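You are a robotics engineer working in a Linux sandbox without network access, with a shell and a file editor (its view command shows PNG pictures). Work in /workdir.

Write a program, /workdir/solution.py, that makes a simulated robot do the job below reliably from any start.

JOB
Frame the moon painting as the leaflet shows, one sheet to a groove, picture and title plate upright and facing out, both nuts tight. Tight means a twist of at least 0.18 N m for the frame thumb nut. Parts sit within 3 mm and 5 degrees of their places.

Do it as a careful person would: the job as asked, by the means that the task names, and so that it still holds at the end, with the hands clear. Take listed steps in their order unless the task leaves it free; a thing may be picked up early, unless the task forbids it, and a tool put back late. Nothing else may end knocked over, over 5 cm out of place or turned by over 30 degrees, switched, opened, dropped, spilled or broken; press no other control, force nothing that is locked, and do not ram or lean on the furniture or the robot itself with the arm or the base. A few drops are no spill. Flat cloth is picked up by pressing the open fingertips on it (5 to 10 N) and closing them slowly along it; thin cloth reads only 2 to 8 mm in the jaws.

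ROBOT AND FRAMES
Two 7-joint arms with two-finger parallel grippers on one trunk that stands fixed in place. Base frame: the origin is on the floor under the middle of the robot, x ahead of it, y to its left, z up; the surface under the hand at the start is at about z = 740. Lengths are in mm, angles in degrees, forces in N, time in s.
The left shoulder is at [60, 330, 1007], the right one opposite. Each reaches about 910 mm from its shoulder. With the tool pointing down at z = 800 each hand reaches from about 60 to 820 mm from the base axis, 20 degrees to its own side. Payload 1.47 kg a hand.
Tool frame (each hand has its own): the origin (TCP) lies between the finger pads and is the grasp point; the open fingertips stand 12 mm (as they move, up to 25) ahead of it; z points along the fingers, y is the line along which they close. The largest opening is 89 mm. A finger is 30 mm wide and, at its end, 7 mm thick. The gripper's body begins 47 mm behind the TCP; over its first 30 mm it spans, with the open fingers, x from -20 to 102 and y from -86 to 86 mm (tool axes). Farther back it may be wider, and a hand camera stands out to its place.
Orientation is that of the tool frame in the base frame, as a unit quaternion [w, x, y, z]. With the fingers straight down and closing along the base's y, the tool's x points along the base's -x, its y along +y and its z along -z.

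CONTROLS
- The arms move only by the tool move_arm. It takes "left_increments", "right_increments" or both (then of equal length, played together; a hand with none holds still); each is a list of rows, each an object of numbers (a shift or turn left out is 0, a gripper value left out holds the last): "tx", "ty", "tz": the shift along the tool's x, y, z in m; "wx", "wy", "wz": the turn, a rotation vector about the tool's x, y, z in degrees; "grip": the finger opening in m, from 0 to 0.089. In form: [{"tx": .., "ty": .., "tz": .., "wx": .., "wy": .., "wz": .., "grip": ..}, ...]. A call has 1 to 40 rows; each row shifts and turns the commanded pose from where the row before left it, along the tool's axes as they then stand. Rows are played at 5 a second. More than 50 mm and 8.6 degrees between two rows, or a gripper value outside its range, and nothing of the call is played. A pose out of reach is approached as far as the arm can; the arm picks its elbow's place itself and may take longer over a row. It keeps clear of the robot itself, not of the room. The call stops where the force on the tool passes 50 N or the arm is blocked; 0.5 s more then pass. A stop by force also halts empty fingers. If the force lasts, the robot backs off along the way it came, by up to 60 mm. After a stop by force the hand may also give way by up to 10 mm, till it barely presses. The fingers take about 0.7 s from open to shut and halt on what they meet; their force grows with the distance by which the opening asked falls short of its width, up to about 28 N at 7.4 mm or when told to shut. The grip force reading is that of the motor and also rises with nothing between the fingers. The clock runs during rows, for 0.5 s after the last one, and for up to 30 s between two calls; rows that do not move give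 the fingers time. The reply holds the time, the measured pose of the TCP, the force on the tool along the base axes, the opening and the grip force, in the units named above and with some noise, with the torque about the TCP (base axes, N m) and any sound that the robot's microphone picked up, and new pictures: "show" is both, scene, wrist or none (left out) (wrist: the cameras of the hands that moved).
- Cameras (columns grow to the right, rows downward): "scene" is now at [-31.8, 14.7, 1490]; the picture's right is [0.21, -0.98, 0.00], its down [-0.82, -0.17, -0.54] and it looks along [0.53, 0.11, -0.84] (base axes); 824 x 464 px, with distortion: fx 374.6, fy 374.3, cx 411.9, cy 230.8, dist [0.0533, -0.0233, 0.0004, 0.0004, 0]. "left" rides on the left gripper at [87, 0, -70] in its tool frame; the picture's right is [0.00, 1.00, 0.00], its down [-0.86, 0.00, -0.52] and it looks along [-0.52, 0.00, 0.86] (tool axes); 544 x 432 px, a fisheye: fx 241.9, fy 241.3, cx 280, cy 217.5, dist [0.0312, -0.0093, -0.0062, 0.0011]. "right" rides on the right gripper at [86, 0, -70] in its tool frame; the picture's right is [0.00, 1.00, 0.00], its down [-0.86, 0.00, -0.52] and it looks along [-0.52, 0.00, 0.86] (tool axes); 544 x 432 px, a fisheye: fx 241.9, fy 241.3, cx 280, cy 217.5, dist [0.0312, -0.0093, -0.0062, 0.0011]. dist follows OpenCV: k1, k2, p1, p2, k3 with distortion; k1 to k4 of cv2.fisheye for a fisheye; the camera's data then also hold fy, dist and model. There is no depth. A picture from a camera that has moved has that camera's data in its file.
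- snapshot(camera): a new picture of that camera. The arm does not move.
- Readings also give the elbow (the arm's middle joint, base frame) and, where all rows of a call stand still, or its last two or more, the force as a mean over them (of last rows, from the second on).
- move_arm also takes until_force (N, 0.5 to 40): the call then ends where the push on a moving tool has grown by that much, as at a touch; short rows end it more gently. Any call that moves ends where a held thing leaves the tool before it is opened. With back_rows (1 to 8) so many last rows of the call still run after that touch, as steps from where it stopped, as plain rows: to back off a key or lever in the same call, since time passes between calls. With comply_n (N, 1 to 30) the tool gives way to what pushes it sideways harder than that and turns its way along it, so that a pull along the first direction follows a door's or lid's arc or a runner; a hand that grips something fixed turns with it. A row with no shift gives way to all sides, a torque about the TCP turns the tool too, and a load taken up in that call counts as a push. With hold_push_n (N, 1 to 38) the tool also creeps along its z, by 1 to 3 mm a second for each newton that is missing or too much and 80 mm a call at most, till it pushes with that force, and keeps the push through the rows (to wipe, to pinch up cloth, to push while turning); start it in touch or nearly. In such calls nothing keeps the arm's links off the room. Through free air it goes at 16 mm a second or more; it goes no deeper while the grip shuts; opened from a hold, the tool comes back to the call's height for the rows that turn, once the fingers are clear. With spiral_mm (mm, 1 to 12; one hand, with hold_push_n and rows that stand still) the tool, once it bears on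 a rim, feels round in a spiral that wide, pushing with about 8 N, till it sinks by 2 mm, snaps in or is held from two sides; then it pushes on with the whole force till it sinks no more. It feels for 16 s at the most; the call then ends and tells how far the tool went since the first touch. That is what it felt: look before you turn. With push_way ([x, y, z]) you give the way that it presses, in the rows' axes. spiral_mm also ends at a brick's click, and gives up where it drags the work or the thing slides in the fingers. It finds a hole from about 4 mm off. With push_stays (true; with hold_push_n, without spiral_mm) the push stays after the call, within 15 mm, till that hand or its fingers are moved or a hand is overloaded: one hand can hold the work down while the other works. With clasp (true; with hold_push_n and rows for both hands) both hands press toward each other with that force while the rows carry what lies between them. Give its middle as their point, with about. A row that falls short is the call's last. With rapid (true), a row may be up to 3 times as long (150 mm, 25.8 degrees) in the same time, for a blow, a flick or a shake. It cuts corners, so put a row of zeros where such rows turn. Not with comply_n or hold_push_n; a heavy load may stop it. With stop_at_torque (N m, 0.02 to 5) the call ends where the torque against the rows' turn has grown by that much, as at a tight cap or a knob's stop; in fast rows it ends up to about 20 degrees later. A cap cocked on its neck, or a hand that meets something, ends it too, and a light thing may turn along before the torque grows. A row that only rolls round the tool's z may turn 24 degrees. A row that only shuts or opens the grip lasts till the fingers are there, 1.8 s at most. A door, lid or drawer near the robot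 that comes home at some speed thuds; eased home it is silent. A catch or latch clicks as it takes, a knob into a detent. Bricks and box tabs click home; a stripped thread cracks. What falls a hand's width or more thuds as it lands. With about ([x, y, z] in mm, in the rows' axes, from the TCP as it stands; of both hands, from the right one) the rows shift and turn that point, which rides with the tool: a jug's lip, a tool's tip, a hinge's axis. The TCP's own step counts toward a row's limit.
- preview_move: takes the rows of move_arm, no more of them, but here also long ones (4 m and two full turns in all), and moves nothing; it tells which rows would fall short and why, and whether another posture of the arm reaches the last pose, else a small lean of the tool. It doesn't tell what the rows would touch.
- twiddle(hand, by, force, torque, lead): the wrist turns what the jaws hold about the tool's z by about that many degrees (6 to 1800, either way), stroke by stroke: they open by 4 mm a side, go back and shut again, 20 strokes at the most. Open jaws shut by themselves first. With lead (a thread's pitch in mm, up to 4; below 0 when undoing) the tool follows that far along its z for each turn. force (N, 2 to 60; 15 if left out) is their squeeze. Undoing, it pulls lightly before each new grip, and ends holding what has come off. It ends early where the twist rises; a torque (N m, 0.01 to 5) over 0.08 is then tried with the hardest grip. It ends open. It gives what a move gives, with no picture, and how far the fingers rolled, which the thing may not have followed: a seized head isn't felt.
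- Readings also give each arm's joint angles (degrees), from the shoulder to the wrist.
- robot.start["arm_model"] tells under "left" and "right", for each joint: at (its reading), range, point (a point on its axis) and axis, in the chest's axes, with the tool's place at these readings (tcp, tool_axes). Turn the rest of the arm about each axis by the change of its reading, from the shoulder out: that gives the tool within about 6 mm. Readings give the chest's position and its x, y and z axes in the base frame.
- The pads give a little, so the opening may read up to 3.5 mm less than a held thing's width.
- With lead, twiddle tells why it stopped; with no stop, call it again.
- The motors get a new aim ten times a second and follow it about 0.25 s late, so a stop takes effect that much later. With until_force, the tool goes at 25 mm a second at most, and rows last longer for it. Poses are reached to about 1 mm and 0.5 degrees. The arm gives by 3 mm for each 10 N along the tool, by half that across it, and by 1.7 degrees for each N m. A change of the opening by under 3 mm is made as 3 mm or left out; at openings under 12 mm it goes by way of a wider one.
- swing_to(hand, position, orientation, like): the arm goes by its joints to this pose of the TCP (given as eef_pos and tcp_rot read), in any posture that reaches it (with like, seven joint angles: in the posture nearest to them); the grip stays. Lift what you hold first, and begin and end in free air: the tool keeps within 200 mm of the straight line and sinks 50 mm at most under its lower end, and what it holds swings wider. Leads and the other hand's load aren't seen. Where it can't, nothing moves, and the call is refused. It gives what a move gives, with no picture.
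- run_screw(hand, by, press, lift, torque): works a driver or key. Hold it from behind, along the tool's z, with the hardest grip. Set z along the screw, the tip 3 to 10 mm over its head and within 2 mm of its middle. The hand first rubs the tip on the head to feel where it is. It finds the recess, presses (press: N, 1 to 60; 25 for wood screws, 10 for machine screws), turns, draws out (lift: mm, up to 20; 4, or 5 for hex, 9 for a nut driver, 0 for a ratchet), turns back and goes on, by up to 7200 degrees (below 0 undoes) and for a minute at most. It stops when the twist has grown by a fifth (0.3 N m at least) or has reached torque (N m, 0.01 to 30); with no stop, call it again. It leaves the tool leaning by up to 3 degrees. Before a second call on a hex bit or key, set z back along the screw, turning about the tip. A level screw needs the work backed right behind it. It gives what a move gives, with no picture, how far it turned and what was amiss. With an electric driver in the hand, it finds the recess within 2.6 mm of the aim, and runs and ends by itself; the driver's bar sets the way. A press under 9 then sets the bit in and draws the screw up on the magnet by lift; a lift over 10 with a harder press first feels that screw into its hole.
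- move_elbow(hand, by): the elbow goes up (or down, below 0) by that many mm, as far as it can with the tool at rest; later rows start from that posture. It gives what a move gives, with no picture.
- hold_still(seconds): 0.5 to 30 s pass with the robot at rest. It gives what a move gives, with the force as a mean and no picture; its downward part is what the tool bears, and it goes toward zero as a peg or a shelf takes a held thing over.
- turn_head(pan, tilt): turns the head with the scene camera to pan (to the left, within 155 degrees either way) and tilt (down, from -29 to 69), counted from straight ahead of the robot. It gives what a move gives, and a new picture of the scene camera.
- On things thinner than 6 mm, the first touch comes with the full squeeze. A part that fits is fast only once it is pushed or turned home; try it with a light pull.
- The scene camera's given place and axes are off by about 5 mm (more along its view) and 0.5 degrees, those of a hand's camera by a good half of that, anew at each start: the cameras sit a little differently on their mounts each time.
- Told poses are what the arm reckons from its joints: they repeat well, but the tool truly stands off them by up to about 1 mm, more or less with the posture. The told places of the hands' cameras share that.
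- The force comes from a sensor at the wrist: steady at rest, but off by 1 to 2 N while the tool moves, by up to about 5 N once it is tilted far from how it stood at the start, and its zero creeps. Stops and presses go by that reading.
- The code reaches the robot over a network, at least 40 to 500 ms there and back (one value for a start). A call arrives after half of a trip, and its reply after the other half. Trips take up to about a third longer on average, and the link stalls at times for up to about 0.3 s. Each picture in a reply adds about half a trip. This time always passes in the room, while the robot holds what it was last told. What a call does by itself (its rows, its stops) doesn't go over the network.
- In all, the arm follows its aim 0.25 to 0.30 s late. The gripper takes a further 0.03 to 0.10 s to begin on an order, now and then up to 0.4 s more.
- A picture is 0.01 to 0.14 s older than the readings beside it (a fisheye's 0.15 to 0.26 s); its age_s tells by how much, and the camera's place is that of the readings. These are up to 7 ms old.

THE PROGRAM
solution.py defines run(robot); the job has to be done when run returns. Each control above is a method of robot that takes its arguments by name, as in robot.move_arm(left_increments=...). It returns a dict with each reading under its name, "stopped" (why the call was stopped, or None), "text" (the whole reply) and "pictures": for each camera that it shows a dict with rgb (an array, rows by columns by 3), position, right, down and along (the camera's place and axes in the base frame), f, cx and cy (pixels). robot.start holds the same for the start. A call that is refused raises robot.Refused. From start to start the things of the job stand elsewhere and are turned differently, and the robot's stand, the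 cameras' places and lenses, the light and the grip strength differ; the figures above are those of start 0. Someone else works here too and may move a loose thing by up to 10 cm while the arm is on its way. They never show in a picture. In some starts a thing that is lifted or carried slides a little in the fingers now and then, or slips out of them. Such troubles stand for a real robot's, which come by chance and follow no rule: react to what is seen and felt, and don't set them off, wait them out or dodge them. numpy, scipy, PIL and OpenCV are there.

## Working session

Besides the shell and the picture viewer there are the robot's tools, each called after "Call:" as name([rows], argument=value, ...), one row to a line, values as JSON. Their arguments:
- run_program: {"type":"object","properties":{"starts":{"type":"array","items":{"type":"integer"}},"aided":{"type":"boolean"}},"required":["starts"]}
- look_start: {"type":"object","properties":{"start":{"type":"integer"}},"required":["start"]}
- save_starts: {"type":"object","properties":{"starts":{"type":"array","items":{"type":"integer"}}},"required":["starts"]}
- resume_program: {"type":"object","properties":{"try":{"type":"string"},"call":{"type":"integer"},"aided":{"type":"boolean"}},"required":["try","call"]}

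Start 0 reads:
t: 0.0
left_eef_pos: [442.5, 136.8, 1007.5]
left_tcp_rot: [0.0, -0.001, 1.0, 0.0]
left_contact_force: [0.0, 0.0, 0.0]
left_wrist_torque: [0.0, 0.0, 0.0]
left_opening: 88.8
left_grip_force: 0.1
left_joint angles: [40.2, -9.4, -12.5, 120.2, -2.2, 69.1, -151.3]
left_elbow: [69.1, 336.9, 1304.0]
right_eef_pos: [377.9, -267.3, 1086.6]
right_tcp_rot: [0.0, 0.0, 1.0, 0.0]
right_contact_force: [0.0, 0.0, 0.0]
right_wrist_torque: [0.0, 0.0, 0.0]
right_opening: 88.8
right_grip_force: 0.1
right_joint angles: [73.3, -44.9, -40.0, 123.3, -27.1, 93.6, -139.3]
right_elbow: [41.0, -510.1, 1243.1]
chest position: [0.1, 0.1, 1007.0]
chest axes: [[1.0, 0.0004, 0.0], [-0.0004, 1.0, 0.0], [0.0, 0.0, 1.0]]
head pan, tilt: [11.8, 57.1]
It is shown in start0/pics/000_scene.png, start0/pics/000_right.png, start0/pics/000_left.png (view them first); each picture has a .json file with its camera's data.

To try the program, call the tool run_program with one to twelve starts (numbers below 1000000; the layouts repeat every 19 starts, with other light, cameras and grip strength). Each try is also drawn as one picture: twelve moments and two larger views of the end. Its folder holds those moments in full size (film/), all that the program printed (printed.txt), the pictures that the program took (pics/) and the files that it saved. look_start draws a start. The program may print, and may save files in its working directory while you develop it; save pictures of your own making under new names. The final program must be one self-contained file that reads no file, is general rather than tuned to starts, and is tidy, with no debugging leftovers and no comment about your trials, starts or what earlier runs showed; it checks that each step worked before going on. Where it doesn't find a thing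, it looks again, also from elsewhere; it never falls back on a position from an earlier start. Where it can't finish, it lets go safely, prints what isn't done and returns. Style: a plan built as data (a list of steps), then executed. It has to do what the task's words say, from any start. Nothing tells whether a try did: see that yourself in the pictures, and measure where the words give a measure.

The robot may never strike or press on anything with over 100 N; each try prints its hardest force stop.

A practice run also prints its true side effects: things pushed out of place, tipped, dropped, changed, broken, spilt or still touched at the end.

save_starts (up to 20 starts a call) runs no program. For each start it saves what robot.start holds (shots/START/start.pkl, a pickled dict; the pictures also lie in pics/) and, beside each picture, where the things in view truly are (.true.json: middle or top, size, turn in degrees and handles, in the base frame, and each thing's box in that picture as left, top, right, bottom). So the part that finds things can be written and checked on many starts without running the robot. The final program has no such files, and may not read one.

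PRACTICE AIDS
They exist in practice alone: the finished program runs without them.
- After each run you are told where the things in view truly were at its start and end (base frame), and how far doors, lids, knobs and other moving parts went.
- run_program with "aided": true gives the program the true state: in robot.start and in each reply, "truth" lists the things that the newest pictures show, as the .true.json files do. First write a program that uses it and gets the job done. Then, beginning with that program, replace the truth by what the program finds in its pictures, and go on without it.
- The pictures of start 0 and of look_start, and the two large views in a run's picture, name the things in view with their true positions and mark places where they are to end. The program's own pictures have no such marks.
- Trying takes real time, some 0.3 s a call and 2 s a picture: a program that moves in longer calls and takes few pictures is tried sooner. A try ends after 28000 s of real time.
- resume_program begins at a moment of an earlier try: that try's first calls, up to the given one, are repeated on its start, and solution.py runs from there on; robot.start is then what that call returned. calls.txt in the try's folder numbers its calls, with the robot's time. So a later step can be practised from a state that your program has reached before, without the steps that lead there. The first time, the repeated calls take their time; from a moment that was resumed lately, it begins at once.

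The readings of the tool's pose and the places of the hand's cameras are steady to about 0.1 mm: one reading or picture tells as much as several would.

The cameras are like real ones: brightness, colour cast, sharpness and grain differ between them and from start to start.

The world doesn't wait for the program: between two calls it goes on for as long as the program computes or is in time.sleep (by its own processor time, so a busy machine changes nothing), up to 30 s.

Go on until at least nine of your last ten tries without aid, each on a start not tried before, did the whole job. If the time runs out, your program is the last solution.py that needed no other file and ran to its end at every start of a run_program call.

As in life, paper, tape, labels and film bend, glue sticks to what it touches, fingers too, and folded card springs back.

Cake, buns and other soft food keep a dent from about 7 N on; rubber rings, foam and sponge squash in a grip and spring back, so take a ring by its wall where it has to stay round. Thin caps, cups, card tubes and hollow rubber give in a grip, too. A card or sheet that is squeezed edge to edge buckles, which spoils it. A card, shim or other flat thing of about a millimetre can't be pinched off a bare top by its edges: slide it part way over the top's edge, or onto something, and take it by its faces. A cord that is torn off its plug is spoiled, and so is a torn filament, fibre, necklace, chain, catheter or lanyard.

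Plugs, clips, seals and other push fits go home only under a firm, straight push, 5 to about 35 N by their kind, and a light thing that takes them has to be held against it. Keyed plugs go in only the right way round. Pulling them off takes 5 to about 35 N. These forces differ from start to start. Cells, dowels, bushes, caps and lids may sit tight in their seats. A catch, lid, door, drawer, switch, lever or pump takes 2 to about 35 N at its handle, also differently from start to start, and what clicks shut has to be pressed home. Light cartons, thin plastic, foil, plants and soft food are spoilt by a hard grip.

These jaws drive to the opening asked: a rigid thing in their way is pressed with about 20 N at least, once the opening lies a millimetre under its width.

```bash
cd /workdir; ls -laR . | head -50; cat start0/pics/*.json; nproc; free -g; python3 -V
```

```text
.:
total 16
drwxr-xr-x  4 agent agent 4096 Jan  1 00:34 .
drwxr-xr-x 22 root  root  4096 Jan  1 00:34 ..
drwxr-xr-x  2 agent agent 4096 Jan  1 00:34 pics
drwxr-xr-x  3 agent agent 4096 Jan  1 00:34 start0

./pics:
total 8
drwxr-xr-x 2 agent agent 4096 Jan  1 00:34 .
drwxr-xr-x 4 agent agent 4096 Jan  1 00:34 ..

./start0:
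total 12
drwxr-xr-x 3 agent agent 4096 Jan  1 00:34 .
drwxr-xr-x 4 agent agent 4096 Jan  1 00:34 ..
drwxr-xr-x 2 agent agent 4096 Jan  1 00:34 pics

./start0/pics:
total 1256
drwxr-xr-x 2 agent agent   4096 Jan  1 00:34 .
drwxr-xr-x 3 agent agent   4096 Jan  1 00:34 ..
-rw-r--r-- 1 agent agent    268 Jan  1  1970 000_left.json
-rw-r--r-- 1 agent agent 336467 Jan  1  1970 000_left.png
-rw-r--r-- 1 agent agent    271 Jan  1  1970 000_right.json
-rw-r--r-- 1 agent agent 332472 Jan  1  1970 000_right.png
-rw-r--r-- 1 agent agent    270 Jan  1  1970 000_scene.json
-rw-r--r-- 1 agent agent 588839 Jan  1  1970 000_scene.png
{"position": [355.6, 137.3, 1078.0], "right": [-0.0029, 1.0, 0.0018], "down": [0.8554, 0.0015, 0.518], "along": [0.518, 0.0031, -0.8554], "f": 241.9, "cx": 280.0, "cy": 217.5, "fy": 241.3, "dist": [0.0312, -0.0093, -0.0062, 0.0011], "model": "fisheye", "age_s": 0.215}{"position": [291.6, -266.2, 1156.5], "right": [-0.0026, 1.0, 0.0013], "down": [0.8552, 0.0016, 0.5183], "along": [0.5183, 0.0025, -0.8552], "f": 241.9, "cx": 280.0, "cy": 217.5, "fy": 241.3, "dist": [0.0312, -0.0093, -0.0062, 0.0011], "model": "fisheye", "age_s": 0.222}{"position": [-31.8, 14.7, 1490.0], "right": [0.2052, -0.9787, 0.0], "down": [-0.8222, -0.1724, -0.5425], "along": [0.531, 0.1113, -0.84], "f": 374.6, "cx": 411.9, "cy": 230.8, "fy": 374.3, "dist": [0.0533, -0.0233, 0.0004, 0.0004, 0], "model": "radial", "age_s": 0.043}2
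               total        used        free      shared  buff/cache   available
Mem:               3           0           3           0           0           3
Swap:              0           0           0
Python 3.13.15
```

View /workdir/start0/pics/000_scene.png

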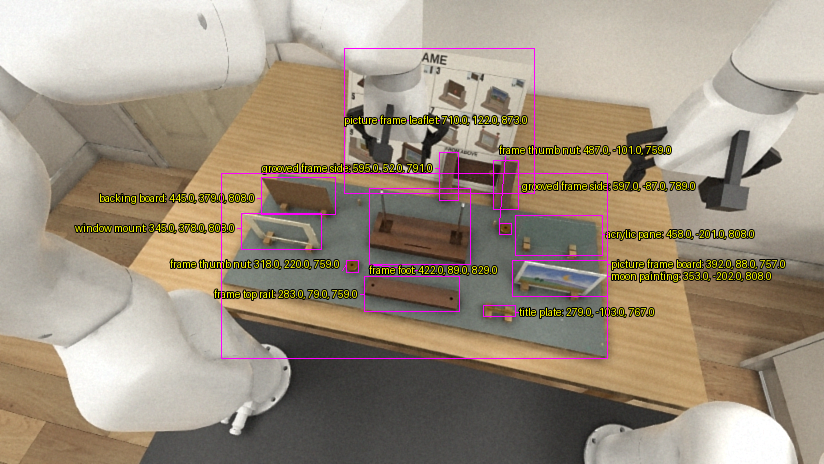

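View /workdir/start0/pics/000_right.png

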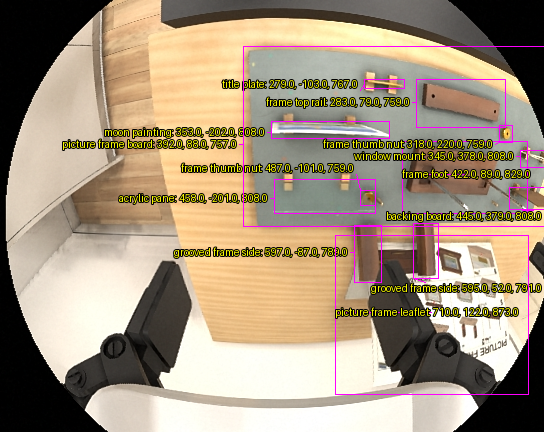

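View /workdir/start0/pics/000_left.png

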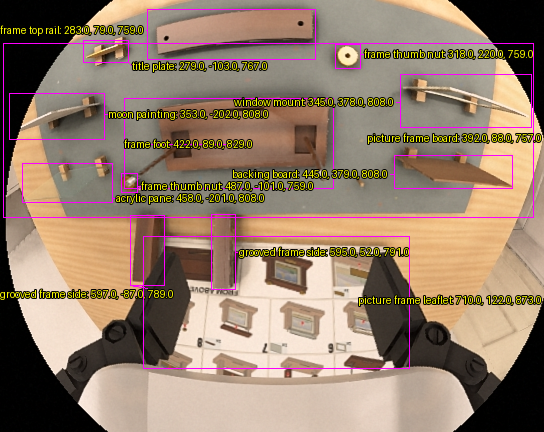

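Call:
save_starts(starts=[0,1,2,3,4,5,6,7,8,9,10,11,12,13,14,15,16,17,18])

```text
shots/0: start.pkl, pics/000_scene.true.json, pics/000_right.true.json, pics/000_left.true.json
shots/1: start.pkl, pics/000_scene.true.json, pics/000_right.true.json, pics/000_left.true.json
shots/2: start.pkl, pics/000_scene.true.json, pics/000_right.true.json, pics/000_left.true.json
shots/3: start.pkl, pics/000_scene.true.json, pics/000_right.true.json, pics/000_left.true.json
shots/4: start.pkl, pics/000_scene.true.json, pics/000_right.true.json, pics/000_left.true.json
shots/5: start.pkl, pics/000_scene.true.json, pics/000_right.true.json, pics/000_left.true.json
shots/6: start.pkl, pics/000_scene.true.json, pics/000_right.true.json, pics/000_left.true.json
shots/7: start.pkl, pics/000_scene.true.json, pics/000_right.true.json, pics/000_left.true.json
shots/8: start.pkl, pics/000_scene.true.json, pics/000_right.true.json, pics/000_left.true.json
shots/9: start.pkl, pics/000_scene.true.json, pics/000_right.true.json, pics/000_left.true.json
shots/10: start.pkl, pics/000_scene.true.json, pics/000_right.true.json, pics/000_left.true.json
shots/11: start.pkl, pics/000_scene.true.json, pics/000_right.true.json, pics/000_left.true.json
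shots/12: start.pkl, pics/000_scene.true.json, pics/000_right.true.json, pics/000_left.true.json
shots/13: start.pkl, pics/000_scene.true.json, pics/000_right.true.json, pics/000_left.true.json
shots/14: start.pkl, pics/000_scene.true.json, pics/000_right.true.json, pics/000_left.true.json
shots/15: start.pkl, pics/000_scene.true.json, pics/000_right.true.json, pics/000_left.true.json
shots/16: start.pkl, pics/000_scene.true.json, pics/000_right.true.json, pics/000_left.true.json
shots/17: start.pkl, pics/000_scene.true.json, pics/000_right.true.json, pics/000_left.true.json
shots/18: start.pkl, pics/000_scene.true.json, pics/000_right.true.json, pics/000_left.true.json
```

Call:
look_start(start=1)

```text
t: 0.0
left_eef_pos: [434.8, 158.8, 1007.0]
left_tcp_rot: [0.0, -0.001, 1.0, 0.0]
left_contact_force: [0.0, 0.0, 0.0]
left_wrist_torque: [0.0, 0.0, 0.0]
left_opening: 88.8
left_grip_force: 0.2
left_joint angles: [39.5, -12.7, -13.7, 123.4, -3.2, 69.0, -152.7]
left_elbow: [56.0, 349.1, 1304.0]
right_eef_pos: [419.3, -196.2, 1064.2]
right_tcp_rot: [0.001, 0.0, 1.0, -0.001]
right_contact_force: [0.0, 0.0, 0.0]
right_wrist_torque: [0.0, 0.0, 0.0]
right_opening: 88.8
right_grip_force: 0.1
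right_joint angles: [81.1, -30.5, -47.0, 118.8, -22.0, 83.6, -139.0]
right_elbow: [80.1, -452.7, 1278.1]
chest position: [-0.1, -0.1, 1007.1]
chest axes: [[1.0, 0.0004, 0.0], [-0.0004, 1.0, 0.0], [0.0, 0.0, 1.0]]
head pan, tilt: [10.3, 50.9]
pictures: runs/002_start1/pics/000_scene.png, runs/002_start1/pics/000_right.png, runs/002_start1/pics/000_left.png
```

```bash
cd /workdir; cat shots/0/pics/000_scene.true.json; echo; ls shots/0/pics; python3 -c "
import pickle
d=pickle.load(open('shots/0/start.pkl','rb'))
for k,v in d.items():
    if k=='pictures':
        for c,p in v.items(): print(c,{a:(b if a!='rgb' else b.shape) for a,b in p.items()})
    else: print(k,v)
"; pip list 2>/dev/null
```

```text
{"time_s": 0.0, "things": [{"name": "frame foot", "centre": [422.0, 89.0, 829.0], "size": [220.0, 90.0, 154.0], "yaw": -89.0, "tilt": 0, "foot_top_z": [752.0, 905.0], "box": [369, 188, 470, 264]}, {"name": "grooved frame side", "centre": [595.0, 52.0, 791.0], "size": [25.0, 36.0, 112.0], "yaw": 90.0, "tilt": 49, "foot_top_z": [740.0, 841.0], "box": [439, 152, 458, 200]}, {"name": "grooved frame side", "centre": [597.0, -87.0, 789.0], "size": [25.0, 36.0, 112.0], "yaw": 1.0, "tilt": 45, "foot_top_z": [740.0, 837.0], "box": [493, 160, 518, 209]}, {"name": "backing board", "centre": [445.0, 379.0, 808.0], "size": [148.0, 2.0, 105.0], "yaw": -89.0, "tilt": 3, "foot_top_z": [756.0, 861.0], "box": [261, 177, 335, 214]}, {"name": "moon painting", "centre": [353.0, -202.0, 808.0], "size": [148.0, 2.0, 105.0], "yaw": -89.0, "tilt": 3, "foot_top_z": [756.0, 861.0], "box": [512, 260, 607, 296]}, {"name": "window mount", "centre": [345.0, 378.0, 808.0], "size": [148.0, 2.0, 105.0], "yaw": -89.0, "tilt": 3, "foot_top_z": [756.0, 861.0], "box": [241, 213, 321, 249]}, {"name": "acrylic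 pane", "centre": [458.0, -201.0, 808.0], "size": [148.0, 2.0, 105.0], "yaw": -89.0, "tilt": 3, "foot_top_z": [756.0, 861.0], "box": [515, 215, 602, 255]}, {"name": "frame top rail", "centre": [283.0, 79.0, 759.0], "size": [196.0, 40.0, 14.0], "yaw": 92.0, "tilt": 0, "foot_top_z": [752.0, 766.0], "box": [364, 276, 459, 311]}, {"name": "title plate", "centre": [279.0, -103.0, 767.0], "size": [60.0, 2.0, 22.0], "yaw": -89.0, "tilt": 0, "foot_top_z": [756.0, 778.0], "box": [483, 305, 515, 316]}, {"name": "frame thumb nut", "centre": [318.0, 220.0, 759.0], "size": [26.0, 26.0, 14.0], "yaw": 105.0, "tilt": 0, "foot_top_z": [752.0, 766.0], "box": [346, 260, 358, 272]}, {"name": "frame thumb nut", "centre": [487.0, -101.0, 759.0], "size": [26.0, 26.0, 14.0], "yaw": 19.0, "tilt": 0, "foot_top_z": [752.0, 766.0], "box": [499, 223, 511, 234]}, {"name": "picture frame board", "centre": [392.0, 88.0, 757.0], "size": [800.0, 320.0, 34.0], "yaw": -89.0, "tilt": 0, "foot_top_z": [740.0, 774.0], "box": [221, 173, 607, 358]}, {"name": "picture frame leaflet", "centre": [710.0, 122.0, 873.0], "size": [420.0, 193.0, 265.0], "yaw": -93.0, "tilt": 0, "foot_top_z": [740.0, 1005.0], "box": [344, 48, 534, 193]}]}
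000_left.json
000_left.png
000_left.true.json
000_right.json
000_right.png
000_right.true.json
000_scene.json
000_scene.png
000_scene.true.json
stopped None
text t: 0.0
left_eef_pos: [442.5, 136.8, 1007.5]
left_tcp_rot: [0.0, -0.001, 1.0, 0.0]
left_contact_force: [0.0, 0.0, 0.0]
left_wrist_torque: [0.0, 0.0, 0.0]
left_opening: 88.8
left_grip_force: 0.1
left_joint angles: [40.2, -9.4, -12.5, 120.2, -2.2, 69.1, -151.3]
left_elbow: [69.1, 336.9, 1304.0]
right_eef_pos: [377.9, -267.3, 1086.6]
right_tcp_rot: [0.0, 0.0, 1.0, 0.0]
right_contact_force: [0.0, 0.0, 0.0]
right_wrist_torque: [0.0, 0.0, 0.0]
right_opening: 88.8
right_grip_force: 0.1
right_joint angles: [73.3, -44.9, -40.0, 123.3, -27.1, 93.6, -139.3]
right_elbow: [41.0, -510.1, 1243.1]
chest position: [0.1, 0.1, 1007.0]
chest axes: [[1.0, 0.0004, 0.0], [-0.0004, 1.0, 0.0], [0.0, 0.0, 1.0]]
head pan, tilt: [11.8, 57.1]
t 0.0
left_eef_pos [442.5, 136.8, 1007.5]
left_tcp_rot [0.0, -0.001, 1.0, 0.0]
left_contact_force [0.0, 0.0, 0.0]
left_wrist_torque [0.0, 0.0, 0.0]
left_opening 88.8
left_grip_force 0.1
left_joint angles [40.2, -9.4, -12.5, 120.2, -2.2, 69.1, -151.3]
left_elbow [69.1, 336.9, 1304.0]
right_eef_pos [377.9, -267.3, 1086.6]
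right_tcp_rot [0.0, 0.0, 1.0, 0.0]
right_contact_force [0.0, 0.0, 0.0]
right_wrist_torque [0.0, 0.0, 0.0]
right_opening 88.8
right_grip_force 0.1
right_joint angles [73.3, -44.9, -40.0, 123.3, -27.1, 93.6, -139.3]
right_elbow [41.0, -510.1, 1243.1]
chest position [0.1, 0.1, 1007.0]
chest axes [[1.0, 0.0004, 0.0], [-0.0004, 1.0, 0.0], [0.0, 0.0, 1.0]]
head pan, tilt [11.8, 57.1]
scene {'position': array([ -31.8,   14.7, 1490. ]), 'right': array([ 0.2052, -0.9787,  0.    ]), 'down': array([-0.8222, -0.1724, -0.5425]), 'along': array([ 0.531 ,  0.1113, -0.84  ]), 'f': 374.6, 'cx': 411.9, 'cy': 230.8, 'fy': 374.3, 'dist': array([ 0.0533, -0.0233,  0.0004,  0.0004,  0.    ]), 'model': 'radial', 'age_s': 0.043, 'rgb': (464, 824, 3)}
right {'position': array([ 291.6, -266.2, 1156.5]), 'right': array([-0.0026,  1.    ,  0.0013]), 'down': array([0.8552, 0.0016, 0.5183]), 'along': array([ 0.5183,  0.0025, -0.8552]), 'f': 241.9, 'cx': 280.0, 'cy': 217.5, 'fy': 241.3, 'dist': array([ 0.0312, -0.0093, -0.0062,  0.0011]), 'model': 'fisheye', 'age_s': 0.222, 'rgb': (432, 544, 3)}
left {'position': array([ 355.6,  137.3, 1078. ]), 'right': array([-0.0029,  1.    ,  0.0018]), 'down': array([0.8554, 0.0015, 0.518 ]), 'along': array([ 0.518 ,  0.0031, -0.8554]), 'f': 241.9, 'cx': 280.0, 'cy': 217.5, 'fy': 241.3, 'dist': array([ 0.0312, -0.0093, -0.0062,  0.0011]), 'model': 'fisheye', 'age_s': 0.215, 'rgb': (432, 544, 3)}
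arm_model {'left': {'at': [40.21, -9.44, -12.48, 120.15, -2.23, 69.1, -151.28], 'range': [[-175.0, 175.0], [-116.0, 118.0], [-175.0, 175.0], [-3.0, 181.0], [-175.0, 175.0], [-95.0, 178.0], [-175.0, 175.0]], 'point': [[60.0, 330.0, 0.0], [60.0, 330.0, 0.0], [23.3, 361.0, 289.0], [69.2, 337.1, 297.4], [375.6, 172.9, 247.5], [375.6, 172.9, 247.5], [442.3, 136.5, 150.5]], 'axis': [[0.0, 0.0, -1.0], [0.6456, 0.7637, 0.0], [0.1253, -0.1059, -0.9865], [0.4675, 0.8833, -0.0355], [-0.8196, 0.4481, 0.357], [0.48, 0.8773, 0.0008], [-0.0002, -0.0008, 1.0]], 'slides': [False, False, False, False, False, False, False], 'tcp': [442.3, 136.6, 0.7], 'tool_axes': [[-1.0, -0.0007, -0.0002], [-0.0007, 1.0, 0.0008], [0.0002, 0.0008, -1.0]]}, 'right': {'at': [73.31, -44.88, -40.05, 123.27, -27.06, 93.58, -139.31], 'range': [[-175.0, 175.0], [-116.0, 118.0], [-175.0, 175.0], [-3.0, 181.0], [-175.0, 175.0], [-95.0, 178.0], [-175.0, 175.0]], 'point': [[60.0, -330.0, 0.0], [60.0, -330.0, 0.0], [0.6, -528.0, 207.6], [41.2, -510.4, 236.0], [320.0, -317.1, 326.4], [320.0, -317.1, 326.4], [377.7, -267.5, 229.4]], 'axis': [[0.0, 0.0, 1.0], [-0.9579, 0.2871, 0.0], [-0.2026, -0.6759, 0.7086], [-0.6024, 0.6565, 0.454], [0.7567, 0.6508, 0.0629], [-0.6521, 0.7582, -0.0001], [0.0004, 0.0002, -1.0]], 'slides': [False, False, False, False, False, False, False], 'tcp': [377.7, -267.5, 79.6], 'tool_axes': [[-1.0, 0.0, -0.0004], [0.0, 1.0, 0.0002], [0.0004, 0.0002, -1.0]]}}
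```

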